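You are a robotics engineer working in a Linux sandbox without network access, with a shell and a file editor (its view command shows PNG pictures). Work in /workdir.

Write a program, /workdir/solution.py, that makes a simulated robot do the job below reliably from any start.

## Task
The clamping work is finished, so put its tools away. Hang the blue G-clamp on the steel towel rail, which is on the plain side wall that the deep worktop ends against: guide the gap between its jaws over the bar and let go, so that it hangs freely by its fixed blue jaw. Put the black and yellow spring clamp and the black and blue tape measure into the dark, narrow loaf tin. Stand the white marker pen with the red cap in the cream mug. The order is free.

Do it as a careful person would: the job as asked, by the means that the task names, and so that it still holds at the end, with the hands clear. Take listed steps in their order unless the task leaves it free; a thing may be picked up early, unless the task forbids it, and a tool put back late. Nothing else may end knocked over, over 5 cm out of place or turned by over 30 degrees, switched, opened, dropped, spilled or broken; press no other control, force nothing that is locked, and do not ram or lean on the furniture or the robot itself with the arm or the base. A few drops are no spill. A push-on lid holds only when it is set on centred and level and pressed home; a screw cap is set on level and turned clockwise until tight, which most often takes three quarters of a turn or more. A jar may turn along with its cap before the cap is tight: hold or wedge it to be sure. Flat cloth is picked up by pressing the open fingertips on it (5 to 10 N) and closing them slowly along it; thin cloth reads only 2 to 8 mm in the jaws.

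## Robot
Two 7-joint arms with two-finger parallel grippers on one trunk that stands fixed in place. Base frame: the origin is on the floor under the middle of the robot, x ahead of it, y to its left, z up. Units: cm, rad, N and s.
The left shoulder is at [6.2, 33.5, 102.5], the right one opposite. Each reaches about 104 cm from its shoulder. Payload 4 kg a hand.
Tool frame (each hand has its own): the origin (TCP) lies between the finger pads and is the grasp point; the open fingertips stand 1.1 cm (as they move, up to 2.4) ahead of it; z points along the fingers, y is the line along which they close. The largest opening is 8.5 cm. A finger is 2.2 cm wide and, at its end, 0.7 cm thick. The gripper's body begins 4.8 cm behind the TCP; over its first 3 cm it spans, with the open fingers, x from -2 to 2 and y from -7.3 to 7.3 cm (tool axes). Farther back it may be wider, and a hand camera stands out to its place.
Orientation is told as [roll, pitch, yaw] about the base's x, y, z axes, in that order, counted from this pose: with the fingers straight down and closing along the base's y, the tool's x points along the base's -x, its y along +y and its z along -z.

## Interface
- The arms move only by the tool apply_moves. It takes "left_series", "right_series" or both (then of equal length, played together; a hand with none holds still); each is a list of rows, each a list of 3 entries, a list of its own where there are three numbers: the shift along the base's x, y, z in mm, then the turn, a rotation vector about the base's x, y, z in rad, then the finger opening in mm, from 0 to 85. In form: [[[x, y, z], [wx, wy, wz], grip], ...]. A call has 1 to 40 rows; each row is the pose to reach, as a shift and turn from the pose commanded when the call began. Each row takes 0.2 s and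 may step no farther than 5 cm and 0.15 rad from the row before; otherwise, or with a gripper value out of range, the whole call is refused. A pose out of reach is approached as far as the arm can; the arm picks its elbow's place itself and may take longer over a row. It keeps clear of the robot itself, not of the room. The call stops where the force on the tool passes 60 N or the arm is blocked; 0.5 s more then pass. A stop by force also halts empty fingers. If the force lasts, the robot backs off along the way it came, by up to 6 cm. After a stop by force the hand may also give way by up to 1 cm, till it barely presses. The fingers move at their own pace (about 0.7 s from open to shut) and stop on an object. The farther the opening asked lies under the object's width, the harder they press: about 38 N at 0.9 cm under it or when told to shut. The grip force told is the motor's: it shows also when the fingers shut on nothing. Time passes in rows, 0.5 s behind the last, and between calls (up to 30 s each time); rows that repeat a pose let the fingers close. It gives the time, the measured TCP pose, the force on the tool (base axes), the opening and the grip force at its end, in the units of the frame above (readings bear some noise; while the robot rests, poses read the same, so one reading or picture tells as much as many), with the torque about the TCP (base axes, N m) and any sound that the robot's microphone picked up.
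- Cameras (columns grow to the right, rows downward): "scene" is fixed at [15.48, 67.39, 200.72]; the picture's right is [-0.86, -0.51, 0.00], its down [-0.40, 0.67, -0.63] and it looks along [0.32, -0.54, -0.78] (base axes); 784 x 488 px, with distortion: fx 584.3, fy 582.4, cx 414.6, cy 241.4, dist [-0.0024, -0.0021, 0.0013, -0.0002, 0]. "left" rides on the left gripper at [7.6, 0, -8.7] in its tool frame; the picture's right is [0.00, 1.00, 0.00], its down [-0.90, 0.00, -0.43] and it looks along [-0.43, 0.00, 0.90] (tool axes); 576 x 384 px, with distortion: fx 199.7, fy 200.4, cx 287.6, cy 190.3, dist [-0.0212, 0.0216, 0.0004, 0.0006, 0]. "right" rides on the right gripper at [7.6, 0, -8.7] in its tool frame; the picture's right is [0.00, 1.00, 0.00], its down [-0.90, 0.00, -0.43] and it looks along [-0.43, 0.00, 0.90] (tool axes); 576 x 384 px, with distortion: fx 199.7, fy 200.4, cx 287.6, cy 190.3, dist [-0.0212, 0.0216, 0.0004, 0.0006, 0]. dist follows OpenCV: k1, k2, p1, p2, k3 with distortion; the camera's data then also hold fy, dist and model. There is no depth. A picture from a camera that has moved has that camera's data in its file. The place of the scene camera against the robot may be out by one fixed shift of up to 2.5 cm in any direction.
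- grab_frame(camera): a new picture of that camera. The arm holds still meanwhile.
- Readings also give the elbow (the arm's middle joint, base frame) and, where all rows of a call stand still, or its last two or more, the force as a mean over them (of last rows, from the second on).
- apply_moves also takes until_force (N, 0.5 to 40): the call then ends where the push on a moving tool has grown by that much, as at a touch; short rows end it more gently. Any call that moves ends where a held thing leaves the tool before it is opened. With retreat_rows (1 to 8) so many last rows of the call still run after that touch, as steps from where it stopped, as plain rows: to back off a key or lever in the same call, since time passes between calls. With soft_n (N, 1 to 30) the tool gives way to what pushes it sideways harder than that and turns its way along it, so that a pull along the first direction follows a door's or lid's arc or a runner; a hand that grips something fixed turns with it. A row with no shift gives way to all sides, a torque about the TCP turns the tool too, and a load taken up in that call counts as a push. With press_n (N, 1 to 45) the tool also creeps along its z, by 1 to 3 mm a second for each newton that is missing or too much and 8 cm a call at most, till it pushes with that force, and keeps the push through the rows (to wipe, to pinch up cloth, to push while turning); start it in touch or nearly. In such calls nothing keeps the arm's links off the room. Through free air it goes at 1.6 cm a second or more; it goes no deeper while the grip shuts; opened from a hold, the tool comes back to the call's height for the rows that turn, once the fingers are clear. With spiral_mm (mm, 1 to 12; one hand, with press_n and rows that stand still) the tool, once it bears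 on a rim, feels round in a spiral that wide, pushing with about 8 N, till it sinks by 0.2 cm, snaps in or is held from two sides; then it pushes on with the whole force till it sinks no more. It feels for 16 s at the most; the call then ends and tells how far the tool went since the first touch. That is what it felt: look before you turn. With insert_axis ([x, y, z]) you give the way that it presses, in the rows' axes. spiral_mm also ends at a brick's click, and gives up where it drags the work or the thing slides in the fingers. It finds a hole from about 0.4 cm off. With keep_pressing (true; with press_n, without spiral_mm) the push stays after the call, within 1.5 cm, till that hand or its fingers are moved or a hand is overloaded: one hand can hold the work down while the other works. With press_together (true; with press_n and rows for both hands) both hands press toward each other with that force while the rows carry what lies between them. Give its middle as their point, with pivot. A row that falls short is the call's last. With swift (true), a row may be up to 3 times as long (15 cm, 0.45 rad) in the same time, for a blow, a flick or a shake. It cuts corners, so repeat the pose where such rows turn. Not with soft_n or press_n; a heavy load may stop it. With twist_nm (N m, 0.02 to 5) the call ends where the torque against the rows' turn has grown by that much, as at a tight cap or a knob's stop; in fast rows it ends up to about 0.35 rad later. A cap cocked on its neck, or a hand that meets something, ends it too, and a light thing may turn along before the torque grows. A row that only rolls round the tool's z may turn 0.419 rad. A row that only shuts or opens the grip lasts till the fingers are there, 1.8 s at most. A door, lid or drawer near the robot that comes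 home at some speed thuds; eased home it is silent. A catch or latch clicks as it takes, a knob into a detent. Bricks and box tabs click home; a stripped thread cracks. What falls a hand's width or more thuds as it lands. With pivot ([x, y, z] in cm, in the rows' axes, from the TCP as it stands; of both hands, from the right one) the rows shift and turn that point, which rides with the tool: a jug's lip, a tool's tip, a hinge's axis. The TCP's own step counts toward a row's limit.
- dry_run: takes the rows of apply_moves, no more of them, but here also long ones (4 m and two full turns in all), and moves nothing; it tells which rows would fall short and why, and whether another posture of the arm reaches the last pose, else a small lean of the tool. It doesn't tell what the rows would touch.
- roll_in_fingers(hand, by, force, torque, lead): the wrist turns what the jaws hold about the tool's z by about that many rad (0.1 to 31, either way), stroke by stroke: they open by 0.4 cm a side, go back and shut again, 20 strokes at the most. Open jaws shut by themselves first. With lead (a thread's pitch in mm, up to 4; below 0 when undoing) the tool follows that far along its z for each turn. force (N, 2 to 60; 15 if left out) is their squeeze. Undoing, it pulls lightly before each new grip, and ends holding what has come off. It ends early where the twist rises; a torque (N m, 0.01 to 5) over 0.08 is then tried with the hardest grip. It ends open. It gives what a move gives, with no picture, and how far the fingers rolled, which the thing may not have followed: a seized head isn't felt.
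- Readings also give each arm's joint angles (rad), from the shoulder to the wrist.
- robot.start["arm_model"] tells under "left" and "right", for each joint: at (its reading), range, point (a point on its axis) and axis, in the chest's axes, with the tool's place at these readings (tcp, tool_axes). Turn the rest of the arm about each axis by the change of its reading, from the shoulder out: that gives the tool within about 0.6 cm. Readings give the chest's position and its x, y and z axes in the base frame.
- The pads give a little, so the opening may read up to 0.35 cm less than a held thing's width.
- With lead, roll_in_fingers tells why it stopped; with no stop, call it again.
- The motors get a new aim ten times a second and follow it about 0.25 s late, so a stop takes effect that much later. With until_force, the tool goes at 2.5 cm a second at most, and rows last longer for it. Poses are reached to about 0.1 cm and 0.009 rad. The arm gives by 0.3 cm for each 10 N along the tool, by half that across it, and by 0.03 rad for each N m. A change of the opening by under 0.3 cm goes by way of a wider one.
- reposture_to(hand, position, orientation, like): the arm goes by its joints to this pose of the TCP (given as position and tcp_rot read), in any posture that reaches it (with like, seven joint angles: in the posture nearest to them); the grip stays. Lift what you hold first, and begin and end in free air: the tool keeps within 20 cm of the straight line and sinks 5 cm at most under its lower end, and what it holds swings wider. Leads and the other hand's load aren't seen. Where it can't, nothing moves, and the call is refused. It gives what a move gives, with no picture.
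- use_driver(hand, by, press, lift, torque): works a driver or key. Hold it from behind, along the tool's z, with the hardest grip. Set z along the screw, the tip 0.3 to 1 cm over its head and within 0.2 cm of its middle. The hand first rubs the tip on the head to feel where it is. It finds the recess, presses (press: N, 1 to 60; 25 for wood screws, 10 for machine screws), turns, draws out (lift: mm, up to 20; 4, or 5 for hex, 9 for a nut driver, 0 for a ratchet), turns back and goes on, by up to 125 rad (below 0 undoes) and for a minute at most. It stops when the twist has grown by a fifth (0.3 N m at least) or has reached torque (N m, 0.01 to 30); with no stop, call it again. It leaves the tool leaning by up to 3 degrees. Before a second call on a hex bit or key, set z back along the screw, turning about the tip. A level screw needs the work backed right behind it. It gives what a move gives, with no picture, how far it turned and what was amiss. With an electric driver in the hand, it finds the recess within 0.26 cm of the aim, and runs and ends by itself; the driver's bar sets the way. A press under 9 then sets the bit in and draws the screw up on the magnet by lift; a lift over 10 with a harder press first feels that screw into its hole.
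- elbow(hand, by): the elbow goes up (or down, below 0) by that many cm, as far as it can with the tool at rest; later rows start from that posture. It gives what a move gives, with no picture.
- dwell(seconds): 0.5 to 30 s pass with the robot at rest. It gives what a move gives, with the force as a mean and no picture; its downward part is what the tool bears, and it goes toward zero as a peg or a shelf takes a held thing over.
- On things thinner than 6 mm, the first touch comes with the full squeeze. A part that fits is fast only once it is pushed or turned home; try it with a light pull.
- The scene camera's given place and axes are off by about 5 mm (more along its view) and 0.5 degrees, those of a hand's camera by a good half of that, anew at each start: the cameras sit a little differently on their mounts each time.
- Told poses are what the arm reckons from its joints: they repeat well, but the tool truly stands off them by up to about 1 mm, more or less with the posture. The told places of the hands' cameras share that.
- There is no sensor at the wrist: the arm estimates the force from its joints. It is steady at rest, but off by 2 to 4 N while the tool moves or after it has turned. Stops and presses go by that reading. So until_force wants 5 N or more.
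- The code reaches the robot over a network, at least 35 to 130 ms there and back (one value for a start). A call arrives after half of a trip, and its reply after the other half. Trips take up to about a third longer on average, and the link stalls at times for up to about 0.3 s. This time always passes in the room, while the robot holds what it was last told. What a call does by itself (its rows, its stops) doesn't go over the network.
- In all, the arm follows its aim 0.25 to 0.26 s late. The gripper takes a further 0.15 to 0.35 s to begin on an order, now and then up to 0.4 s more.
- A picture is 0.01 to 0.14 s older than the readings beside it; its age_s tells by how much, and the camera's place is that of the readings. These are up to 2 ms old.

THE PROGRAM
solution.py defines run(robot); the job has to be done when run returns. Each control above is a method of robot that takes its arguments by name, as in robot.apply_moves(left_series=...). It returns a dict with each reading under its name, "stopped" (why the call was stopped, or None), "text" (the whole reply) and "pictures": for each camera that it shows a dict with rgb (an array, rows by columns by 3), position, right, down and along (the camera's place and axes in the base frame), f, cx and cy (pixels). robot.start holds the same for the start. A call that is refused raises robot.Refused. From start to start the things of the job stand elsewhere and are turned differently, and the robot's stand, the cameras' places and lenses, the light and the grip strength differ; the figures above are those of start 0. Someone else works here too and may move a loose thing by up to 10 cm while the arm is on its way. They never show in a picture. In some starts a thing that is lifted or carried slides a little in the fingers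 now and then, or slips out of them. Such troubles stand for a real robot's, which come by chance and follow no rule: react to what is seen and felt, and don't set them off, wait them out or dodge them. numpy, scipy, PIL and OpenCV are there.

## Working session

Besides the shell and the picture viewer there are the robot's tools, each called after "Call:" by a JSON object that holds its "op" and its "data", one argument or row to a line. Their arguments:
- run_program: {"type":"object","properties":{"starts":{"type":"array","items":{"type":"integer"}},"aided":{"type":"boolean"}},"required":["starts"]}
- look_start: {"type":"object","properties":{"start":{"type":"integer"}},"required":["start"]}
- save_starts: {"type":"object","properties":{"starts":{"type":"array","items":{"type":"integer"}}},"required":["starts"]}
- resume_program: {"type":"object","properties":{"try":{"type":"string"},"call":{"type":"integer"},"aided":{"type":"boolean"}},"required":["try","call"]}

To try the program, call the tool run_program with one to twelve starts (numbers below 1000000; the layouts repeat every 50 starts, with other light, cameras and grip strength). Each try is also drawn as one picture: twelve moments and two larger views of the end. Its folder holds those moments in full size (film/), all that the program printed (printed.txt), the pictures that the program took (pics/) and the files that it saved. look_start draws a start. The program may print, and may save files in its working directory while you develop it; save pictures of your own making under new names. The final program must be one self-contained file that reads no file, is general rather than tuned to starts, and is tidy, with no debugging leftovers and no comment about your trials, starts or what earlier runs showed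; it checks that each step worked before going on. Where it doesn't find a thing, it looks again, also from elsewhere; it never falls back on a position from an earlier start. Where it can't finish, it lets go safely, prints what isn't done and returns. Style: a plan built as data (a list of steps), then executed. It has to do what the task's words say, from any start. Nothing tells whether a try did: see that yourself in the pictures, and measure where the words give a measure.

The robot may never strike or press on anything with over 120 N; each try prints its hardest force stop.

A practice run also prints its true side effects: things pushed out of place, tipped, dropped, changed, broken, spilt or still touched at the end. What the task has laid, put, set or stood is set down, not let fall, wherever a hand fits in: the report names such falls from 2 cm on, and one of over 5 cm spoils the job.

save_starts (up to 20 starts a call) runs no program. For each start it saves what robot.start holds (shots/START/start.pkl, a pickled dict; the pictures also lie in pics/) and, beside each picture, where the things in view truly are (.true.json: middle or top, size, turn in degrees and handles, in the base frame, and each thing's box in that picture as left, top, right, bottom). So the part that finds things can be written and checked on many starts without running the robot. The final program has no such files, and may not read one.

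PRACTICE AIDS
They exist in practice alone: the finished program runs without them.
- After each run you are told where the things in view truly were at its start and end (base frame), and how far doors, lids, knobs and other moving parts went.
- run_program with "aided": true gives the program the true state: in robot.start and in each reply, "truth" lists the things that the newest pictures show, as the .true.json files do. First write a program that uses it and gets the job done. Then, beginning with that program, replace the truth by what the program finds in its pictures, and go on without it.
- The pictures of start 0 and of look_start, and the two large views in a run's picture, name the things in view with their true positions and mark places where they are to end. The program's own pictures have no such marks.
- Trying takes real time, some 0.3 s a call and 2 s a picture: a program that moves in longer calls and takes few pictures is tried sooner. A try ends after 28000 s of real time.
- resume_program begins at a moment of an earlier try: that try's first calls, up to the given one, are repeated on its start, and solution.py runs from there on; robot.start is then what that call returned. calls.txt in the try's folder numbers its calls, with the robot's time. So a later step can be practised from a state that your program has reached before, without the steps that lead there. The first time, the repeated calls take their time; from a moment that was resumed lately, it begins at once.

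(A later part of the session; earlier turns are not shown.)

```bash
cd /workdir && cat src/h_planner.py
```

```text
# ------------------------------------------------------------------ planning

PARKED = np.array([0, -0.25, 0, 1.25, 0, 1.85, 1.6])
PLAY = 2.0
HANDOVER_COST = 2.5
EASY_SQUEEZE = 13.0
HEAVY = 3.0


def opening_for(width):
    """How far the fingers open to take or release something so wide."""
    return np.minimum(width + PLAY, WIDE_OPEN)


@dataclass
class Grasps:
    """Tool poses in a thing's frame, with the width that each pinches."""
    tools: np.ndarray
    widths: np.ndarray
    costs: np.ndarray

    def __getitem__(self, index):
        return Grasps(self.tools[index], self.widths[index], self.costs[index])

    @property
    def openings(self):
        return opening_for(self.widths)

    @property
    def edgewise(self):
        """One for a pinch on a flat thing's edges, zero for one on its faces."""
        return 1 - self.tools[:, 2, 1] ** 2

    def strain(self, shape, poses):
        """Cost of the squeeze that keeps the thing from turning in each grasp; the poses broadcast against the grasps.

        Pads on the edges resist a turn in the thing's own plane far better than one out of it.
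        """
        pads = self.tools[:, :3, 3] + (fingertip(self.widths) - 1.2)[:, None] * self.tools[:, :3, 2]
        x, y, _ = (shape.balance - pads).T * shape.weight / EASY_SQUEEZE
        up = np.moveaxis(poses[..., 2, :3], -1, 0)
        return (0.4 + 0.6 * self.edgewise) * (x * x + y * y) * up[2] ** 2 + (0.4 - 0.3 * self.edgewise) * (x * up[1] - y * up[0]) ** 2

    def pull(self, shape, poses):
        """Cost of the share of the thing's weight that draws its edges out toward the fingertips."""
        down = -(poses[..., 2, :3] * self.tools[:, :3, 2]).sum(axis=-1)
        return shape.weight * self.edgewise * np.maximum(down - 0.3, 0)

    def frailty(self, shape):
        """Cost of carrying a heavy thing by a narrow bar's edges, between which it tends to roll."""
        return self.edgewise * (shape.weight / self.widths) ** 2 * (shape.weight > HEAVY)


def site_grasps(shape):
    """Every approach to every site that keeps the open hand off the thing, with each one's bite."""
    angle, flip = combinations(np.radians(np.arange(0, 360, 12)), [0, np.pi])
    rows = []
    for site in shape.sites:
        frame = facing(site.point, Z if abs(site.closing[2]) < 0.5 else X, site.closing) @ turn(Z, -np.pi / 2)
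        tools = frame @ turn(Y, angle) @ turn(Z, flip) @ shift(0, 0, site.bite - fingertip(site.width))
        balls = np.vstack([finger_balls(opening_for(site.width)), HAND_BODY])
        free = clearance(tools[:, None] @ shift(-np.arange(0, 6, 0.7)[:, None] * Z), balls, shape.solids(np.eye(4))).min(axis=1)
        rows += [(tool, site.width, site.cost + 0.5 * max(0.6 - room, 0), site.bite) for tool, room in zip(tools, free) if room > 0.15]
    tools, widths, costs, bites = map(np.array, zip(*rows))
    return Grasps(tools, widths, costs), bites


def hand_gaps(first, second):
    """Clearance between two hands on one thing, for each pair of their grasps."""
    a, b = ([carry_balls(tool, hand_balls(opening)) for tool, opening in zip(each.tools, each.openings)] for each in (first, second))
    starts, b = np.cumsum([0] + [len(balls) for balls in b[:-1]]), np.vstack(b)
    return np.array([np.minimum.reduceat(Cluster(balls).distance(b[:, :3]) - b[:, 3], starts) for balls in a])


def cheapest_path(nodes, costs, true_cost):
    """The nodes on the cheapest way from the first to the second; only edges that come into question are worked out."""
    checked = set()
    for _ in range(1500):
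        before, path = dijkstra(costs, indices=0, return_predecessors=True)[1], [1]
        while path[0] > 0:
            path.insert(0, before[path[0]])
        if path[0] < 0:
            break
        unchecked = sorted(set(zip(path, path[1:])) - checked, key=min)
        if not unchecked:
            return nodes[path]
        a, b = unchecked[0]
        costs[a, b] = costs[b, a] = true_cost(nodes[a], nodes[b])
        checked |= {(a, b), (b, a)}
    return None


@dataclass
class Stroke:
    """Straight moves of one hand through its key poses, begun in a given posture."""
    hand: str
    keys: np.ndarray
    posture: np.ndarray
    width: float
    cost: float = 0.0
    index: int = 0

    @property
    def opening(self):
        return opening_for(self.width)


@dataclass
class Options:
    """Many possible strokes: their costs so far, the widths that they pinch, and a way to get their key poses."""
    costs: np.ndarray
    widths: np.ndarray
    keys: callable


class Planner:
    """Chooses grasps, places, viewpoints and ways that the arms can reach without touching anything."""

    def __init__(self, rig, scene):
        self.rig, self.scene = rig, scene
        self.random = np.random.default_rng(0)
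        self.site_grasps = {name: site_grasps(shape) for name, shape in SHAPES.items() if shape.sites}
        self.onward, self.tried_holds = {}, []
        self.waypoints = {hand: PARKED[None] for hand in HANDS}
        self.parked = {hand: Stroke(hand, arm.chain(PARKED[None])[2], PARKED, WIDE_OPEN) for hand, arm in rig.arms.items()}

    def _usual_room(self, hand):
        """The room as it is while the other arm is parked."""
        return self.scene.room() + [Cluster(self.sweep(self.parked[other(hand)]) + [0, 0, 0, 3])]

    def _present_room(self, hand):
        return self.scene.room() + [Cluster(self.rig.cluster(other(hand)).balls + [0, 0, 0, 3])]

    def _mount(self, hand):
        return Box(shift(self.rig.arms[hand].shoulder - 10 * Z), (7, 7, 18))

    def _postures(self, hand, keys, solids, origin=None):
        """For each series of tool poses, the cost of the best way to hold the arm, and its first posture.

        origin is the posture that a load is carried from or to, if that is not the present one.
        """
        arm = self.rig.arms[hand]
        q = arm.postures(keys.reshape(-1, 4, 4)).reshape(keys.shape[:2] + (-1, 7))
        links = arm.links(arm.chain(q[:, :, :len(arm.SWIVELS)])[0])
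        room = np.tile(gap(links, arm.RADII, solids, care=8.0).min(axis=1), 4)
        margin = arm.margin(q).min(axis=1)
        jump = abs(np.diff(q, axis=1)).max(axis=(1, 3), initial=0)
        change = abs(q[:, 0] - (self.rig.joints(hand) if origin is None else origin))
        toil = 0.12 if origin is not None or hand in self.rig.loads else 0.03
        costs = (0.3 * np.tile(arm.SWIVELS, 4) ** 2 + 0.4 * np.sqrt(change.max(axis=-1)) + toil * change.sum(axis=-1)
                 + 2 * np.maximum(0.45 - margin, 0) + 0.1 * (8 - room) + 0.3 * jump)
        costs[(margin < 0.12) | (room < 2) | (jump > 1.0)] = np.inf
        best = costs.argmin(axis=1)
        return costs.min(axis=1), q[np.arange(len(q)), 0, best]

    def _rate(self, hand, options, solids, groups=None, room=None):
        """Total costs and postures of the options, worked out until each group's best is known."""
        arm, room = self.rig.arms[hand], room or self._usual_room(hand)
        groups = np.zeros(len(options.costs), int) if groups is None else groups
        waiting = np.argsort(options.costs)[:np.isfinite(options.costs).sum()]
        best, totals, postures = np.full(groups.max(initial=0) + 1, np.inf), np.full(len(groups), np.inf), {}
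        for _ in range(60):
            batch, waiting = waiting[:250], waiting[250:]
            if not len(batch):
                break
            keys = options.keys(batch)
            steps = keys[:, :-1, None] + np.diff(keys, axis=1)[:, :, None] * np.arange(3)[:, None, None] / 3
            steps = np.concatenate([steps.reshape(len(keys), -1, 4, 4), keys[:, -1:]], axis=1)
            free = np.where(arm.slack(arm.wrists(keys)).min(axis=1) > 1.2, 1.5, -1.0)
            for balls, against, spare, chosen in [(HAND_BODY, room + solids + [self._mount(hand)], 0.7, True)] + [
                    (finger_balls(opening_for(width)), self.scene.fittings() + solids, 0.0, options.widths[batch] == width)
                    for width in np.unique(options.widths[batch])]:
                chosen = chosen & (free > 0.2)
                free[chosen] = np.minimum(free[chosen], clearance(steps[chosen], balls, against, 2.2).min(axis=1) - spare)
            batch, keys, free = (each[free > 0.2] for each in (batch, keys, free))
            if len(batch):
                costs, q = self._postures(hand, keys, room + solids)
                totals[batch] = options.costs[batch] + costs + 0.6 * (1.5 - free) ** 2
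                postures.update(zip(batch, q))
                np.minimum.at(best, groups[batch], totals[batch])
                waiting = waiting[options.costs[waiting] + 0.5 < best[groups[waiting]]]
        return totals, postures

    def _traced(self, hand, keys, q, solids):
        """The exact first posture, if the arm can follow the keys from it."""
        arm = self.rig.arms[hand]
        q, reached = arm.follow(q, keys[0], rounds=8)
        way = [q]
        for pose in [pose for a, b in zip(keys, keys[1:]) for pose in between(a, b, 3.0, 0.15)]:
            q, arrived = arm.follow(q, pose)
            way.append(q)
            reached &= arrived
        places, _, poses = arm.chain(np.array(way))
        room = min(gap(arm.links(places), arm.RADII, solids).min(), arm.own_gap(places, poses, self.rig.burden(hand)).min())
        return way[0] if reached and arm.margin(np.array(way)).min() > 0.06 and room > 1 else None

    def _strokes(self, hand, options, totals, postures, room=None):
        """The rated options that bear a close check, best first."""
        for index in np.argsort(totals)[:min(25, np.isfinite(totals).sum())]:
            keys = options.keys(np.array([index]))[0]
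            posture = self._traced(hand, keys, postures[index], room or self._usual_room(hand))
            if posture is not None:
                yield Stroke(hand, keys, posture, options.widths[index], totals[index], index)

    def _best(self, hand, options, solids, room):
        """The best of the options to which the arm has a way from where it is."""
        strokes = self._strokes(hand, options, *self._rate(hand, options, solids, room=room), room)
        return next((stroke for stroke in islice(strokes, 4) if self.route(hand, stroke.posture, rounds=1) is not None), None)

    def _pinches(self, name):
        """Grasps from above with the fingertips just off the worktop: their tool poses, and how each holds the thing."""
        grasps, bites = self.site_grasps[name]
        tools = self.scene.poses[name] @ grasps.tools
        index, roll = combinations(np.flatnonzero((tools[:, 2, 2] < -0.55) & (abs(tools[:, 2, 1]) < 0.3)), np.radians(np.arange(-24, 25, 6)))
        grasps, tools = grasps[index], tools[index]
        points = tools[:, :3, 3] + (fingertip(grasps.widths) - bites[index])[:, None] * tools[:, :3, 2]
        faces = points[:, 2] + np.outer([-0.5, 0.5], grasps.widths * tools[:, 2, 1])
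        tools = about(points, (roll - np.arcsin(tools[:, 2, 1]))[:, None] * unit(np.cross(tools[:, :3, 1], Z))) @ tools
        lowest = np.minimum(*[tools[:, 2, 3] + fingertip(opening) * tools[:, 2, 2] - 1.1 * abs(tools[:, 2, 0])
                              - (opening / 2 + 0.7) * abs(tools[:, 2, 1]) for opening in (grasps.widths, grasps.openings)])
        back = np.maximum(WORKTOP + 0.08 - lowest, 0) / -tools[:, 2, 2]
        tools, grasps.tools = (each @ shift(-back[:, None] * Z) for each in (tools, grasps.tools))
        tips = tools[:, 2, 3] + fingertip(grasps.widths) * tools[:, 2, 2] + np.outer([-0.5, 0.5], grasps.widths * tools[:, 2, 1])
        bites = (faces - tips).min(axis=0) + 0.6 * abs(tools[:, 2, 0])
        grasps.costs += ((1 + SHAPES[name].weight) * (np.maximum(0.7 - bites, 0) ** 2 + abs(roll)) + 0.5 * (1 + tools[:, 2, 2])
                         + sum(apart(grasps.tools, inverse(hold))[1] < 0.5 for each, hold in self.tried_holds if each == name))
        return tools[bites > -0.3], grasps[bites > -0.3]

    def _pick_options(self, hand, name):
        """Strokes that pinch and lift a thing. Where its weight would twist it, it is first reared up on its far end."""
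        pose, shape, arm = self.scene.poses[name], SHAPES[name], self.rig.arms[hand]
        tools, holds = self._pinches(name)
        index, rear = combinations(np.arange(len(tools)), np.radians([0, 40, 65]))
        useful = (rear == 0) | (holds.strain(shape, pose)[index] > 1.2)
        tools, holds, rear = tools[index[useful]], holds[index[useful]], rear[useful]
        pads = tools[:, :3, 3] + tools[:, :3, 2]
        axes = unit(np.cross(Z, carry(pose, np.array([shape.balance]))[0] - pads))
        motions = np.stack([about(pads, share * rear[:, None] * axes) for share in (0, 1 / 3, 2 / 3, 1)], axis=1)
        sunk = WORKTOP - carry(motions @ pose, shape.corners[::3])[..., 2].min(axis=-1)
        rising = shift((sunk - sunk[:, :1])[..., None] * Z) @ motions @ tools[:, None]
        keys = np.stack([arm.eased(shift(12 * Z) @ tools), tools @ shift(-5 * Z), *np.moveaxis(rising, 1, 0),
                         shift(3 * Z) @ rising[:, -1], arm.eased(shift(12 * Z) @ rising[:, -1])], axis=1)
        holds.costs += holds.strain(shape, motions[:, -1] @ pose) + 0.8 * rear
        return Options(holds.costs, holds.widths, lambda batch: keys[batch]), holds

    def _risk(self, name, grasps, poses):
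        """Cost of the chance that a thing turns in the fingers, or slides out where it would fall badly."""
        return grasps.strain(SHAPES[name], poses) + 1.3 * self.scene.exposure(poses) * grasps.pull(SHAPES[name], poses)

    def _place_options(self, hand, name, goals, grasps):
        """Every goal with every grasp: the way in, and then the hand drawn back."""
        arm, count = self.rig.arms[hand], len(grasps.costs)
        costs = goals.costs[:, None] + grasps.costs + self._risk(name, grasps, goals.ways[:, -1:])
        costs += self.scene.exposure(goals.ways[:, -1:]) * grasps.frailty(SHAPES[name])
        costs[clearance(goals.ways[:, 0], SHAPES[name].balls, [self._mount(each) for each in HANDS]) < 1.5] = np.inf
        for key in (1, -1):
            costs[arm.slack(carry(goals.ways[:, key], arm.wrists(grasps.tools))) < 1.2] = np.inf
        costs[carry(goals.ways[:, -1], arm.wrists(grasps.tools))[..., 2] < WORKTOP + 8] = np.inf

        def keys(batch):
            tools = goals.ways[batch // count] @ grasps.tools[batch % count, None]
            tools[:, 0] = arm.eased(tools[:, 0])
            return np.concatenate([tools, tools[:, [-1, 0]] @ shift(-5 * Z)], axis=1)

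        return Options(costs.ravel(), np.tile(grasps.widths, len(goals.costs)), keys)

    def _direct_costs(self, hand, name, goals, grasps, each=True):
        """What it costs to bring the thing home in each grasp, or in the most promising ones."""
        groups = np.tile(np.arange(len(grasps.costs)), len(goals.costs))
        options = self._place_options(hand, name, goals, grasps)
        totals = self._rate(hand, options, self.scene.solids(name), groups * each)[0]
        return totals.reshape(-1, len(grasps.costs)).min(axis=0, initial=np.inf)

    def _passing_costs(self, name, grasps, onward):
        """What it costs to pass the thing from each grasp to each site grasp of the other hand, and go on."""
        gaps = hand_gaps(grasps, self.site_grasps[name][0])
        return np.where(gaps > 0.8, HANDOVER_COST + 0.5 * np.maximum(3 - gaps, 0) + onward, np.inf)

    def _onward_costs(self, hand, name, home):
        """What it costs a hand to bring the thing home from each site grasp: by itself, and with one more handover."""
        if (name, home) not in self.onward:
            grasps, goals = self.site_grasps[name][0], self.scene.goals(name, home)
            direct = {each: self._direct_costs(each, name, goals, grasps) for each in HANDS}
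            self.onward[name, home] = {each: (
                direct[each], grasps.costs + self._passing_costs(name, grasps, direct[other(each)]).min(axis=1)) for each in HANDS}
        return self.onward[name, home][hand]

    def pick(self, name, home, hands=HANDS):
        """The best stroke to pick a thing up for its way home, and how the thing will then sit in the tool."""
        goals, solids, rated, found = self.scene.goals(name, home), self.scene.solids(name), [], []
        self.onward.clear()
        for hand in hands:
            options, holds = self._pick_options(hand, name)
            holds.costs, postures = self._rate(hand, options, solids, np.arange(len(holds.costs)))
            rated.append((hand, options, holds, postures, np.argsort(holds.costs)[:min(120, np.isfinite(holds.costs).sum())]))
        for passing in (False, True):
            for hand, options, holds, postures, good in [each for each in rated if len(each[-1])]:
                totals = np.full(len(holds.costs), np.inf)
                if passing:
                    onward = np.minimum(*self._onward_costs(other(hand), name, home))
                    totals[good] = holds.costs[good] + self._passing_costs(name, holds[good], onward).min(axis=1)
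                else:
                    totals[good] = self._direct_costs(hand, name, goals, holds[good], each=False)
                stroke = next(self._strokes(hand, options, totals, postures), None)
                if stroke:
                    found.append((stroke, inverse(holds.tools[stroke.index])))
            if any(stroke.cost < 2 * HANDOVER_COST for stroke, _ in found):
                break
        if not found:
            raise Setback(f"no grasp of the {name} leads to the {home}")
        return min(found, key=lambda each: each[0].cost)

    def still_clear(self, stroke, name):
        """Whether a stroke still keeps the hand off everything but the named thing."""
        way = np.concatenate([between(a, b, 1.0, 0.1) for a, b in zip(stroke.keys, stroke.keys[1:])])
        balls = np.vstack([finger_balls(stroke.opening), HAND_BODY])
        return clearance(way, balls, self.scene.solids(name) + self.scene.fittings()).min() > 0

    def _present_grasp(self, hand):
        return Grasps(inverse(self.rig.loads[hand].pose)[None], np.array([self.rig.opening(hand)]), np.zeros(1))

    def place(self, hand, home, begun=None):
        """The best stroke that brings what the hand holds home, if there is one; a begun one is given up only for good reason."""
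        name = self.rig.loads[hand].name
        options = self._place_options(hand, name, self.scene.goals(name, home), self._present_grasp(hand))
        if begun:
            options.costs[begun.index] -= 0.7
        return self._best(hand, options, self.scene.solids(name), self._present_room(hand))

    def handover(self, giver, home, limit=np.inf):
        """Strokes of giver and taker, and the thing's pose in the taker's tool, if that costs under the limit."""
        name, taker = self.rig.loads[giver].name, other(giver)
        grasps, goals, found = self.site_grasps[name][0], self.scene.goals(name, home), []
        direct, indirect = self._onward_costs(taker, name, home)
        costs = self._passing_costs(name, self._present_grasp(giver), np.minimum(direct, indirect))[0]
        for index in np.argsort(costs)[:min(14, (costs < limit).sum())]:
            options = self._place_options(taker, name, goals, grasps[[index]])
            placing = next(self._strokes(taker, options, *self._rate(taker, options, self.scene.solids(name))), None)
            if placing or np.isfinite(indirect[index]):
                strokes = self._meeting(giver, grasps[[index]], placing if direct[index] < indirect[index] else None)
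                if strokes:
                    found.append((costs[index] + strokes[0].cost, *strokes, inverse(grasps.tools[index])))
            if len(found) == 6:
                break
        return min(found, key=lambda each: each[0])[1:] if found else None

    def _meeting_poses(self, present, final, count=12000):
        """Random poses for a thing between the arms: any way up, as it is held now, or as it is to end."""
        spread = self.random.uniform(0, 1, (count, 1)) * self.random.normal(size=(2, count, 3))
        poses = spin(1.5 * spread[0]) @ present
        poses[::2] = turn(Z, self.random.uniform(0, 2 * np.pi, count // 2)) @ spin(0.6 * spread[0, ::2]) @ final
        poses[:, :3, 3] = self.random.uniform([36, -30, 108], [82, 30, 130], (count, 3))
        poses[1::6, :3, 3] = present[:3, 3] + 12 * spread[1, 1::6]
        return poses

    def _meeting(self, giver, taking, placing):
        """Strokes in which the giver offers its load and the taker grasps it, well placed for the stroke that follows."""
        name, taker, present = self.rig.loads[giver].name, other(giver), self.rig.held(giver)
        grasps = {giver: self._present_grasp(giver), taker: taking}
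        origins = {giver: self.rig.joints(giver), taker: placing.posture if placing else None}
        poses = self._meeting_poses(present, placing.keys[3] @ inverse(taking.tools[0]) if placing else present)
        room, keys, postures = self.scene.room() + [self.scene.no_fly()], {}, {}
        distance, angle = apart(present, poses)
        totals = 1.5 * self.scene.exposure(poses) + grasps[giver].frailty(SHAPES[name]) * (0.004 * distance + 0.1 * angle)
        for hand, backs in ((giver, [[0], [-8]]), (taker, [[-8], [0]])):
            arm, keys[hand] = self.rig.arms[hand], poses[:, None] @ grasps[hand].tools @ shift(backs * Z)
            wrists = arm.wrists(keys[hand])
            totals += 2 * self._risk(name, grasps[hand], poses) + 0.05 * np.maximum(15 - wrists[:, 0, 1] * np.sign(arm.shoulder[1]), 0)
            totals[(arm.slack(wrists).min(axis=1) < 4) | (wrists[:, 0, 2] < WORKTOP + 16)] = np.inf
        totals[clearance(poses, SHAPES[name].balls, room) < 4] = np.inf
        chosen = np.argsort(totals)[:400]
        for hand, origin in origins.items():
            costs, postures[hand] = self._postures(hand, keys[hand][chosen], room, origin)
            if origin is not None:
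                tools = self.rig.arms[hand].chain(np.linspace(origin, postures[hand], 9))[2]
                costs += 0.4 * self._hazard(name, grasps[hand], tools).mean(axis=0)
            totals[chosen] += costs
        for i in np.argsort(totals[chosen])[:min(30, np.isfinite(totals[chosen]).sum())]:
            strokes = []
            for hand, grasp in grasps.items():
                solids = room + [Cluster(self.rig.arms[other(hand)].balls(postures[other(hand)][i]) + [0, 0, 0, 4])]
                series = keys[hand][chosen[i]]
                posture = self._traced(hand, series, postures[hand][i], solids)
                if posture is not None and clearance(series, hand_balls(grasp.openings[0]), solids).min() > 2:
                    strokes.append(Stroke(hand, series, posture, grasp.widths[0], totals[chosen[i]]))
            if len(strokes) == 2:
                return strokes
        return None

    def sweep(self, stroke):
        """Balls around all that an arm passes through in a stroke."""
        arm, q, balls = self.rig.arms[stroke.hand], stroke.posture, []
        for key in stroke.keys:
            q = arm.follow(q, key, rounds=8)[0]
            balls += [arm.balls(q), carry_balls(key, hand_balls(stroke.opening))]
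        return np.vstack(balls)

    def viewpoint(self, hand, points, distance, direction, leeway=np.pi, beside=None, count=5000):
        """A pose from which the hand's camera sees the points, from about the given distance and direction.

        leeway is the largest angle off that direction; beside is a stroke that the other arm is about to make.
        """
        arm, middle, burden = self.rig.arms[hand], points.mean(axis=0), self.rig.burden(hand)
        wanted = unit(unit(direction) + self.random.normal(size=(count, 3)) * self.random.uniform(0, 0.7, (count, 1)))
        reach = self.random.uniform(0.9, 1.3, count) + self.random.exponential(0.15, count)
        cameras = facing(middle + wanted * distance * reach[:, None], -wanted, self.random.normal(size=(count, 3)))
        cameras = cameras @ spin(self.random.uniform([-0.55, -0.4, 0], [0.05, 0.4, 0], (count, 3)))
        tools = cameras @ inverse(CAMERA_IN_TOOL)
        rival = self.sweep(beside) if beside else self.rig.cluster(other(hand)).balls
        rays = unit(carry(inverse(cameras), points))
        seen = (abs(rays[..., 0]) < 1.25 * rays[..., 2]) & (abs(rays[..., 1]) < 0.85 * rays[..., 2])
        seen &= ~hidden(CAMERA_IN_TOOL[None, :3, 3], carry(inverse(tools), points), burden)
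        seen &= ~hidden(cameras[:, :3, 3], points[None], rival[::2])
        askew = np.arccos(np.clip(wanted @ unit(direction), -1, 1))
        costs = 4 * (1 - seen.mean(axis=1)) + 1.5 * askew + 1.5 * reach + 0.3 * self._present_hazard(hand, tools)
        solids, room = self.scene.solids() + [self.scene.no_fly()], self._present_room(hand) + [Cluster(rival + [0, 0, 0, 7])]
        costs[(seen.mean(axis=1) < 0.5) | (askew > leeway) | (arm.slack(arm.wrists(tools)) < 3)] = np.inf
        fair = np.flatnonzero(np.isfinite(costs))
        costs[fair[clearance(tools[fair], burden, room + solids) < 3]] = np.inf
        options = Options(costs, np.full(count, self.rig.opening(hand)), lambda batch: tools[batch, None])
        return self._best(hand, options, solids, room)

    def _hazard(self, name, grasp, tools):
        """How far each tool pose puts a held thing at risk; that counts most where it would fall badly."""
        shape, poses = SHAPES[name], tools @ inverse(grasp.tools[0])
        overtaxed = np.maximum(grasp.strain(shape, poses) - 1, 0)
        return 2 * overtaxed + 10 * self.scene.exposure(poses) * (overtaxed + grasp.pull(shape, poses))

    def _present_hazard(self, hand, tools):
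        load = self.rig.loads.get(hand)
        return self._hazard(load.name, self._present_grasp(hand), tools) if load else np.zeros(tools.shape[:-2])

    def route(self, hand, goal, rounds=4):
        """Postures from the present one to the goal, between which the joints can go straight, if there are any."""
        arm, start, burden = self.rig.arms[hand], self.rig.joints(hand), self.rig.burden(hand)
        solids = self.scene.room() + self.scene.solids() + [self.rig.cluster(other(hand))]

        def room(q):
            places, _, poses = arm.chain(q)
            return np.min([gap(arm.links(places), arm.RADII, solids) - 1, arm.own_gap(places, poses, burden),
                           clearance(poses, burden, solids + [self.scene.no_fly(), self._mount(hand)])], axis=0)

        def hazard(q):
            return self._present_hazard(hand, arm.chain(q)[2])

        ends = np.array([start, goal])
        tight = room(ends)[:, None] - 0.3

        def effort(a, b):
            """The length of a straight piece, weighted by its hazard; zero if it is blocked."""
            way = np.linspace(a, b, 3 + int(abs(b - a).sum() / 0.08))
            passable = (room(way) > np.minimum((tight + 8 * cdist(ends, way, "chebyshev")).min(axis=0), 3.0)).all()
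            return passable * (np.linalg.norm(b - a) * (1 + hazard(way).mean()) + 0.3)

        if 0 < effort(start, goal) < np.linalg.norm(goal - start) + 0.5:
            return ends
        path = None
        for _ in range(rounds):
            samples = np.vstack([self.waypoints[hand], self._postures_near(hand, ends if path is None else path)])
            samples = samples[(arm.margin(samples) > 0.15) & (room(samples) > 3.2)]
            nodes = np.vstack([ends if path is None else np.vstack([ends, path[1:-1]]),
                               samples[np.argsort(hazard(samples) // 3, kind="stable")[:170]]])
            hazards = sum(hazard(nodes + share * (nodes[:, None] - nodes)) for share in (0.1, 0.3, 0.5)) / 8
            path = cheapest_path(nodes, cdist(nodes, nodes) * (1 + hazards + hazards.T) + 0.3, effort)
            if path is not None:
                self.waypoints[hand] = np.vstack([path[1:-1], self.waypoints[hand][:25]])
                if hazard(np.linspace(path[:-1], path[1:], 12)).max() < 3:
                    break
        return path

    def _postures_near(self, hand, way, count=900):
        """Random postures about a way: drawn toward the open air, to just above its start or to just short of its end.

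        Half of them hold a load the same way up as at the end.
        """
        arm, legs = self.rig.arms[hand], self.random.integers(len(way) - 1, size=count)
        samples = way[legs] + (way[legs + 1] - way[legs]) * self.random.uniform(-0.4, 1.4, (count, 1)).clip(0, 1)
        samples += self.random.normal(size=samples.shape) * self.random.uniform(0, 0.9, (count, 1)) ** 2
        poses = arm.chain(samples)[2]
        open_air = self.random.normal(arm.shoulder * [1, 0.6, 1] + [35, 0, 35], 14, (count, 3))
        poses[:, :3, 3] += self.random.uniform(-0.3, 1, (count, 1)).clip(0) * (open_air - poses[:, :3, 3])
        first, last = arm.chain(way[[0, -1]])[2]
        if hand in self.rig.loads:
            up = poses[::2, :3, :3] @ last[2, :3]
            poses[::2] = about(poses[::2, :3, 3], unit(np.cross(up, Z)) * np.arccos(up[:, 2:].clip(-1, 1))) @ poses[::2]
        poses[::5, :3, 3] = self.random.normal(first[:3, 3] + 9 * Z, 4, (count // 5, 3))
        poses[1::15] = shift(self.random.normal(4 * Z, 5, (count // 15, 3))) @ last @ shift(-14 * Z)
        samples[1::15] = way[-1]
        return arm.follow(samples, poses)[0]
```

```bash
cd /workdir && diff src_019/c_shapes.py src/c_shapes.py; diff src_019/g_scene.py src/g_scene.py; diff src_019/i_eyes.py src/i_eyes.py; cat src/c_shapes.py src/g_scene.py
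```

```text
93c93
<     sites = across_all + on_spine + [Site((-3.6, 0.1, 0), X, 2.3, 1.5, 1.5)]
---
>     sites = across_all + on_spine + [Site((-3.6, 0.1, 0), X, 2.3, 1.5, 1.5), Site((7.2, 3.4, 0), Z, 1.5, 1.7)]
7c7
< SEAT = np.array([7.0, 1.0, 0])
---
> SEAT = np.array([7.0, 0.4, 0])
88c88
<         if shape.weight > 3:
---
>         if shape.weight > HEAVY:


# ------------------------------------------------------ the things' shapes

@dataclass
class Part:
    """A convex piece of a thing, with the names of the telling colours that it shows."""
    colour: str
    corners: np.ndarray
    box: Box


def rod(colour, start, end, width, height=None):
    """A straight piece: round if no height is given, else a bar with blunt edges."""
    start, end = np.array(start, float), np.array(end, float)
    along = unit(end - start)
    across = unit(np.cross(Z, along)) if abs(along[2]) < 0.99 else Y
    pose = shift((start + end) / 2)
    pose[:3, :3] = np.stack([along, across, np.cross(along, across)], axis=1)
    half = np.array([np.linalg.norm(end - start), width, height or width]) / 2
    angles = np.linspace(0, 2 * np.pi, 16 if width > 4 else 8, endpoint=False) + np.pi / 8
    ring = np.stack([np.cos(angles), np.sin(angles)], axis=1)
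    ring = ring / np.abs(ring).max(axis=1, keepdims=True) if height or width <= 4 else ring
    corners = np.vstack([np.c_[np.full(len(ring), side), ring] for side in (-1, 1)]) * half
    return Part(colour, carry(pose, corners), Box(pose, half, round=height is None))


def rods(colour, line, width, height):
    """Bars along a polyline in the plane z = 0, lapping a little so that bends stay closed."""
    line = np.c_[line, np.zeros(len(line))]
    return [rod(colour, a - 0.2 * unit(b - a), b + 0.2 * unit(b - a), width, height) for a, b in zip(line, line[1:])]


def block(colour, corners):
    corners = np.array(corners, float)
    low, high = corners.min(axis=0), corners.max(axis=0)
    return Part(colour, corners, Box(shift((low + high) / 2), (high - low) / 2))


@dataclass
class Site:
    """Where a thing can be pinched; bite is how far the fingertips should reach past the point."""
    point: tuple
    closing: tuple
    width: float
    bite: float
    cost: float = 0.0


@dataclass
class Shape:
    """A thing's parts, the colour to seek it by, the attitudes it can rest in and its pinch sites."""
    parts: list
    key: str
    rests: list
    sites: list = field(default_factory=list)
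    walls: list = field(default_factory=list)
    weight: float = 1.0
    balance: tuple = (0, 0, 0)
    symmetric: bool = False

    def __post_init__(self):
        self.corners = np.vstack([part.corners for part in self.parts])
        self.spans = np.cumsum([0] + [len(part.corners) for part in self.parts])
        self.middles = np.array([part.box.pose[:3, 3] for part in self.parts])
        self.colours = sorted({colour for part in self.parts for colour in part.colour.split()})
        self.paints = [[float(colour in part.colour.split()) for colour in self.colours] for part in self.parts]
        self.centre = (self.corners.min(axis=0) + self.corners.max(axis=0)) / 2
        self.radius = np.linalg.norm(self.corners - self.centre, axis=1).max()
        points = np.vstack([self.corners, self.middles] + [(part.corners + middle) / 2 for part, middle in zip(self.parts, self.middles)])
        spread = np.unique(np.round(points / 2.2), axis=0, return_index=True)[1]
        self.balls = np.c_[points[spread], np.full(len(spread), 0.8)]

    def solids(self, pose):
        return [box.at(pose) for box in self.walls or [part.box for part in self.parts]]


def displacement(shape, start, end):
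    """How far the farthest-moved corner of a thing goes between two poses."""
    ends = [end, end @ turn(Z, np.pi)] if shape.symmetric else [end]
    return min(np.linalg.norm(carry(each, shape.corners) - carry(start, shape.corners), axis=1).max() for each in ends)


def g_clamp_shape():
    """x runs from the screw's handle to the fixed jaw, y from the jaws to the spine."""
    line = [(-3.6, -1.2), (-3.6, 1.1), (-2.85, 3.0), (-0.95, 3.75), (6.2, 3.75), (8.1, 3.0), (8.85, 1.1), (8.85, -2.0)]
    parts = rods("blue", line, 2.2, 1.5) + [
        rod("blue", (7.6, -2.3, 0), (8.7, -2.3, 0), 2.2), rod("blue", (-4.8, -2.3, 0), (-2.5, -2.3, 0), 2.4),
        rod("steel", (-9.7, -2.3, 0), (-4.8, -2.3, 0), 1.2), rod("steel", (-2.5, -2.3, 0), (1.9, -2.3, 0), 1.2),
        rod("steel", (1.9, -2.3, 0), (2.8, -2.3, 0), 2.2), rod("steel", (-9.1, -5.0, 0), (-9.1, 1.0, 0), 0.6)]
    across_all = [Site((x, 0.98, 0), Y, 7.7, 1.8) for x in (-0.7, -0.2, 0.4)]
    on_spine = [Site((x, 3.75, 0), Y, 2.2, 1.5, 1.5) for x in (1.1, 2.4, 3.6, 4.6)]
    sites = across_all + on_spine + [Site((-3.6, 0.1, 0), X, 2.3, 1.5, 1.5), Site((7.2, 3.4, 0), Z, 1.5, 1.7)]
    return Shape(parts, "blue", [shift(0, 0, 1.05) @ turn(X, roll) for roll in (-0.1, np.pi + 0.1)], sites, weight=7.0, balance=(1.0, 0.5, 0))


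def spring_clamp_shape():
    """x runs from the handles to the jaws."""
    parts = [rod("yellow", (5.5, 0, 0), (7.55, 0, 0), 1.45, 2.0), rod("", (0.6, 0, -1.1), (0.6, 0, 1.1), 1.4)]
    for side in (-1, 1):
        parts += rods("dark", np.array([(-3.4, 3.0), (0, 2.2), (4.2, 2.0), (6.0, 1.2)]) * [1, side], 1.45, 1.9)
        parts += [rod("yellow", (-7.7, 3.9 * side, 0), (-3.1, 3.6 * side, 0), 1.15, 2.1),
                  rod("dark", (-6.3, 3.35 * side, 0), (-3.4, 2.7 * side, 0), 0.7, 1.7)]
    sites = [Site((x, side * y, 0), unit((0.23 * side, 1, 0)), 1.5, 1.1, cost)
             for side in (-1, 1) for x, y, cost in ((-2.1, 2.7, 0.0), (-5.2, 3.5, 3.5))]
    return Shape(parts, "yellow", [shift(0, 0, 1.25)], sites + [Site((1, 0, 0), Y, 5.95, 1.1, 0.3)])


def tape_shape():
    """It stands on its flat side; y is the axis of its spool."""
    arc = np.linspace(0, np.pi, 9)
    outline = list(zip(3.3 * np.cos(arc) - 0.1, 3.2 * np.sin(arc) + 0.1)) + [(-3.4, -3.2), (3.3, -3.2)]
    parts = [block("dark", [(x, y, z) for x, z in outline for y in (-1.5, 1.5)]),
             rod("blue", (-0.2, -1.7, 0.1), (-0.2, -1.5, 0.1), 5.2), rod("blue", (-0.2, 1.5, 0.1), (-0.2, 1.7, 0.1), 5.2),
             rod("blue", (1.3, 0, 3.2), (2.6, 0, 2.4), 1.5, 0.6),
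             rod("", (-2.1, -1.8, 0.1), (1.7, -1.8, 0.1), 0.1, 2.3), rod("", (-1.2, 1.9, 0.4), (0.8, 1.9, 0.4), 0.1, 4.4)]
    lying = [shift(0, 0, 1.7) @ turn(X, side * np.pi / 2) for side in (-1, 1)]
    sites = [Site((0, 0, 0.8), Y, 3.5, 1.7), Site((0, 0, -0.8), X, 6.6, 1.2, 0.8), Site((0, 0, 0), Z, 6.5, 1.2, 0.8)]
    return Shape(parts, "blue", [shift(0, 0, 3.3)] + lying, sites, weight=2.0)


def marker_shape():
    """x runs from the foot to the cap."""
    parts = [rod("red", (1.9, 0, 0), (6.6, 0, 0), 1.7), rod("red red-dot", (-6.75, 0, 0), (-6.1, 0, 0), 1.4)]
    parts += [rod("white", (x, 0, 0), (x + 2.6, 0, 0), 1.6) for x in (-6.1, -3.5, -0.9)]
    sites = [Site((x, 0, 0), Y, 1.8, 1.0, cost) for x, cost in ((4.6, 0.0), (3.6, 0.1), (-4.6, 0.2))]
    return Shape(parts, "red", [shift(0, 0, 0.9)], sites, weight=0.3)


def tin_shape():
    """x runs along the tin; the origin is on the worktop."""
    def outline(x, y, z):
        return [(sx * (x - a), sy * (y - b), z) for sx in (-1, 1) for sy in (-1, 1) for a, b in ((0, 1), (0.3, 0.3), (1, 0))]

    parts = [block("dark", outline(10.7, 4.8, 0) + outline(12.35, 6.4, 6.9)), block("dark hollow", outline(11.6, 5.65, 7))]
    walls = [Box(shift(0, 0, -0.8), (11, 5, 0.2))]
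    for yaw, out, half in ((0, 11.6, 6.4), (1, 5.65, 12.35), (2, 11.6, 6.4), (3, 5.65, 12.35)):
        side = turn(Z, yaw * np.pi / 2)
        walls += [Box(side @ shift(out - 0.4, 0, 3.5) @ turn(Y, 0.16), (0.15, half, 3.5)),
                  Box(side @ shift(out + 0.38, 0, 6.7), (0.38, half, 0.3))]
    return Shape(parts, "dark", [np.eye(4)], walls=walls, symmetric=True)


def mug_shape():
    """x points to the handle; the origin is on the worktop."""
    handle = [(3.8, 0, 8.0), (6.3, 0, 7.9), (7.2, 0, 6.2), (6.3, 0, 3.6), (3.8, 0, 2.4)]
    parts = [rod("cream", (0, 0, 0.2), (0, 0, 9.5), 7.8), rod("cream shaded", (0, 0, 9.4), (0, 0, 9.5), 6.8)]
    return Shape(parts + [rod("cream", a, b, 1.4, 0.9) for a, b in zip(handle, handle[1:])], "cream", [np.eye(4)])


G_CLAMP, SPRING_CLAMP, TAPE, MARKER, TIN, MUG = (
    "G-clamp", "spring clamp", "tape measure", "marker pen", "loaf tin", "mug")
SHAPES = {G_CLAMP: g_clamp_shape(), SPRING_CLAMP: spring_clamp_shape(), TAPE: tape_shape(),
          MARKER: marker_shape(), TIN: tin_shape(), MUG: mug_shape()}


# ------------------------------------- what is where, and where it shall go

SPARE_PLACE = "worktop"
TIN_FLOOR, MUG_FLOOR, MUG_RIM = 0.4, 0.7, 9.5
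SEAT = np.array([7.0, 0.4, 0])
GAP_MIDDLE = 5.3


@dataclass
class Goals:
    """Ways for a held thing, four poses each, that end where it is let go; and what each costs."""
    ways: np.ndarray
    costs: np.ndarray


def lowered(poses, costs, heights):
    return Goals(shift(np.array(heights)[:, None] * Z) @ poses[:, None], costs)


class Scene:
    """What is believed about the room. Poses are those of the things that no hand holds."""

    def __init__(self):
        self.poses, self.homes, self.last_seen, self.spare_places = {}, {}, {}, {}
        self.rail = self.bench = None
        self.doubted = {RAIL}

    def others(self, name):
        """Shapes and poses of all but a thing and its contents."""
        return [(SHAPES[each], pose) for each, pose in self.poses.items() if name not in (each, self.homes.get(each, ""))]

    def move(self, name, pose):
        """Notes where a thing rests; what has been put into it goes along."""
        old = self.poses.get(name, pose)
        if SHAPES[name].symmetric and old[:3, 0] @ pose[:3, 0] < 0:
            pose = pose @ turn(Z, np.pi)
        for each in [each for each, home in self.homes.items() if home == name]:
            self.poses[each] = pose @ inverse(old) @ self.poses[each]
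        self.poses[name] = self.last_seen[name] = pose

    def forget(self, name):
        self.poses.pop(name, None)
        self.homes.pop(name, None)

    def solids(self, but=None):
        return [solid for shape, pose in self.others(but) for solid in shape.solids(pose)]

    def set_rail(self, rail):
        """Also sets the bench's frame: on the worktop, level with the foremost thing, x to the back."""
        self.rail = rail
        depths = carry(inverse(rail), np.array([pose[:3, 3] for pose in self.last_seen.values()] or [80 * X]))[:, 0]
        foremost = depths[abs(depths).argmin()]
        self.bench = rail @ shift(foremost, 0, WORKTOP - rail[2, 3]) @ turn(Z, 0 if foremost > 0 else np.pi)

    def fittings(self):
        """The wall and the rail."""
        if self.rail is None:
            return []
        parts = [rod("", (-RAIL_HALF, 0, 0), (RAIL_HALF, 0, 0), 2 * RAIL_RADIUS)]
        parts += [rod("", (x, RAIL_RADIUS, 0), (x, -RAIL_DEPTH, 0), 2.4 * RAIL_RADIUS) for x in (-RAIL_HALF, RAIL_HALF)]
        return [box.at(self.rail) for box in [Box(shift(0, -RAIL_DEPTH - 50, 0), (300, 50, 300))] + [part.box for part in parts]]

    def room(self):
        """All that is fixed, with a rising allowance for whatever stands at the back of the worktop."""
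        solids = TRUNK + self.fittings() + [Box(shift(0, 0, WORKTOP - 50), (300, 300, 50)), Box(shift(-75, 0, 100), (50, 300, 200))]
        if self.bench is not None:
            solids += [Box(self.bench @ shift(74, 0, 0), (50, 300, 5)),
                       Box(self.bench @ shift(27, 0, 5) @ turn(Y, -np.pi / 4) @ shift(0, 0, -50), (300, 300, 50))]
        return solids

    def no_fly(self):
        """The layer over the worktop in which loose things may stand."""
        if self.bench is None:
            return Box(shift(0, 0, WORKTOP), (300, 300, 10.5))
        return Box(self.bench @ shift(90, 0, 0), (100, 300, 10.5))

    def exposure(self, poses):
        """How badly a thing would fall from each pose, from 0 low over the worktop to 1 high up or over the floor."""
        bench = shift(45, 0, WORKTOP) if self.bench is None else self.bench
        depth, _, height = np.moveaxis((inverse(bench) @ poses)[..., :3, 3], -1, 0)
        return np.maximum(ramp(depth, 1, -4), ramp(height, 30, 50))

    def landmarks(self, name):
        """Points that a camera should take in to see a thing or the rail."""
        if name == RAIL:
            return carry(self.rail, RAIL_LINE[::2])
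        corners = SHAPES[name].corners
        return carry(self.poses[name], corners[::len(corners) // 14 | 1])

    def goals(self, name, home):
        return {RAIL: self._on_rail, TIN: self._in_tin, MUG: self._in_mug, SPARE_PLACE: self._on_worktop}[home](name)

    def settled_poses(self, name, home):
        """Poses in which a thing may have come to rest on the rail or in the mug."""
        if home == RAIL:
            along, skew, seat = combinations(np.arange(-18, 18.1, 0.75), np.radians(np.arange(-50, 51, 20)), [-1.5, 0, 1])
            hooks = SEAT + seat[:, None] * Y
            swing = np.arctan2(*(hooks - SHAPES[name].balance)[:, 1::-1].T)
            return self.rail @ shift(along[:, None] * X) @ turn(Z, skew) @ turn(Y, -np.pi / 2) @ turn(Z, -swing) @ shift(-hooks)
        yaw, lean = combinations(np.radians(np.arange(0, 360, 15)), np.radians([8, 16, 23, 30]))
        rim = shift(self.poses[MUG][:3, 3]) @ turn(Z, yaw) @ shift(2.5, 0, MUG_RIM) @ turn(Y, lean - np.pi / 2)
        return rim @ shift((6.7 - (MUG_RIM - MUG_FLOOR) / np.cos(lean))[:, None] * X)

    def _on_rail(self, name):
        """The gap between the jaws passes level over the bar, and then the fixed jaw comes down on it."""
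        along, skew, tip, lean = combinations([-15, -11, -6, 0, 6, 11, 15], np.radians([-35, -25, -12, 0, 12, 25, 35]),
                                              np.radians([-4, 4, 14]), np.radians([-20, -10, 0, 10, 20]))
        seats = SEAT - (1 / np.cos(skew) - 1)[:, None] * 1.2 * Y
        seated = shift(along[:, None] * X) @ turn(Y, lean) @ turn(X, tip) @ turn(Z, skew) @ turn(Y, -np.pi / 2) @ shift(-seats)
        lift = SEAT[0] - GAP_MIDDLE
        offsets = np.array([(0, 10.5, lift), (0, 7, lift), (0, 0, lift), (0, 0, 0)])
        ways = self.rail @ shift(along[:, None, None] * X) @ turn(X, tip)[:, None] @ shift(offsets) @ turn(X, -tip)[:, None]
        costs = (along / 18) ** 2 + 2 * skew ** 2 + 6 * skew ** 4 + 3 * abs(tip - 0.07) + 2 * abs(lean) + 6 * lean ** 2
        return Goals(ways @ shift(-along[:, None, None] * X) @ seated[:, None], costs)

    def _in_mug(self, name):
        """The pen goes in cap up, foot first."""
        leans = np.radians([-20, -10, 0, 10, 20])
        yaw, a, b = combinations(np.radians(np.arange(0, 360, 15)), leans[1:-1], leans)
        poses = turn(Z, yaw) @ turn(X, a) @ turn(Y, b - np.pi / 2) @ shift(2.3 * X)
        poses[:, 2, 3] += MUG_FLOOR - carry(poses, SHAPES[name].corners)[..., 2].min(axis=1)
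        return lowered(shift(self.poses[MUG][:3, 3]) @ poses, 1.5 * abs(a) + 6 * b ** 2, [12, MUG_RIM, 5, 0])

    def _tilted(self, shape, yaws):
        """The resting attitudes with the tilts that a far reach calls for, and their resting heights."""
        rest, yaw, a, b = combinations(range(len(shape.rests)), yaws, np.radians(np.arange(-45, 46, 9)), np.radians(np.arange(-24, 25, 12)))
        attitudes = np.array(shape.rests)[rest]
        heights = attitudes[:, 2, 3].copy()
        attitudes[:, 2, 3] = 0
        return turn(X, a) @ turn(Y, b) @ turn(Z, yaw) @ attitudes, heights, 0.8 * np.hypot(a, b)

    def _on_worktop(self, name):
        shape = SHAPES[name]
        poses, heights, costs = self._tilted(shape, np.radians(np.arange(0, 360, 30)))
        poses[:, 2, 3] = -carry(poses, shape.corners)[..., 2].min(axis=1)
        costs = costs + 0.6 * (poses[:, 2, 3] - heights)
        index, x, y = combinations(np.argsort(costs)[:300], [-4, 0, 4], [-4, 0, 4])
        poses = shift(*self.spare_places[name][:2, 3], WORKTOP) @ shift(np.c_[x, y, 0 * x]) @ poses[index]
        free = clearance(poses, shape.balls, self.solids(name)) > 0.5
        return lowered(poses[free], (costs[index] + 0.15 * np.hypot(x, y))[free], [12, 8, 4.5, 0])

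    def _tin_relief(self, scale):
        """Heights of the tin's floor, walls and contents on a grid about its middle."""
        x, y = np.meshgrid(np.arange(-20 * scale, 20 * scale) / scale, np.arange(-20 * scale, 20 * scale) / scale)
        relief = (TIN_FLOOR + 6.2 * np.maximum(np.maximum(abs(x) - 10.5, abs(y) - 4.6), 0)).astype(np.float32)
        for name in [name for name, home in self.homes.items() if home == TIN]:
            corners, layer = carry(inverse(self.poses[TIN]) @ self.poses[name], SHAPES[name].corners), np.zeros_like(relief)
            cv2.fillConvexPoly(layer, cv2.convexHull(((corners[:, :2] + 20) * scale).astype(np.int32)), corners[:, 2].max())
            relief = np.maximum(relief, layer)
        return relief

    def _in_tin(self, name, scale=5):
        """The thing is lowered onto the relief; low, roomy places near an end of the tin cost least."""
        shape, relief = SHAPES[name], self._tin_relief(scale)
        attitudes, heights, tilts = self._tilted(shape, np.arange(4) * np.pi / 2)
        x, y = combinations(np.arange(-8.8, 8.9, 0.8), np.arange(-2.4, 2.5, 0.6))
        widened = cv2.dilate(relief, np.ones((7, 7)))
        poses, costs = [], []
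        for attitude, height, tilt in zip(attitudes, heights, tilts):
            points = carry(attitude, shape.corners)
            columns, rows = (np.round((points[:, i] + offset[:, None] + 20) * scale).astype(int) for i, offset in enumerate((x, y)))
            z, roomy_z = ((levels[rows, columns] - points[:, 2]).max(axis=1) for levels in (relief, widened))
            drop = z - TIN_FLOOR - height
            cost = tilt + 0.5 * drop + 0.15 * (roomy_z - z) + 0.15 * np.maximum(10.3 - abs(x) - abs(points[:, 0]).max(), 0)
            for i in np.argsort(cost)[:40]:
                for above in (0, 1, 2, 3):
                    if drop[i] + above < 4.4 and cost[i] < 4:
                        poses.append(shift(x[i], y[i], z[i] + above) @ attitude)
                        costs.append(cost[i] + 0.9 * above)
        return lowered(self.poses[TIN] @ np.reshape(poses, (-1, 4, 4)), np.array(costs), [12, 8, 4.5, 0])
```

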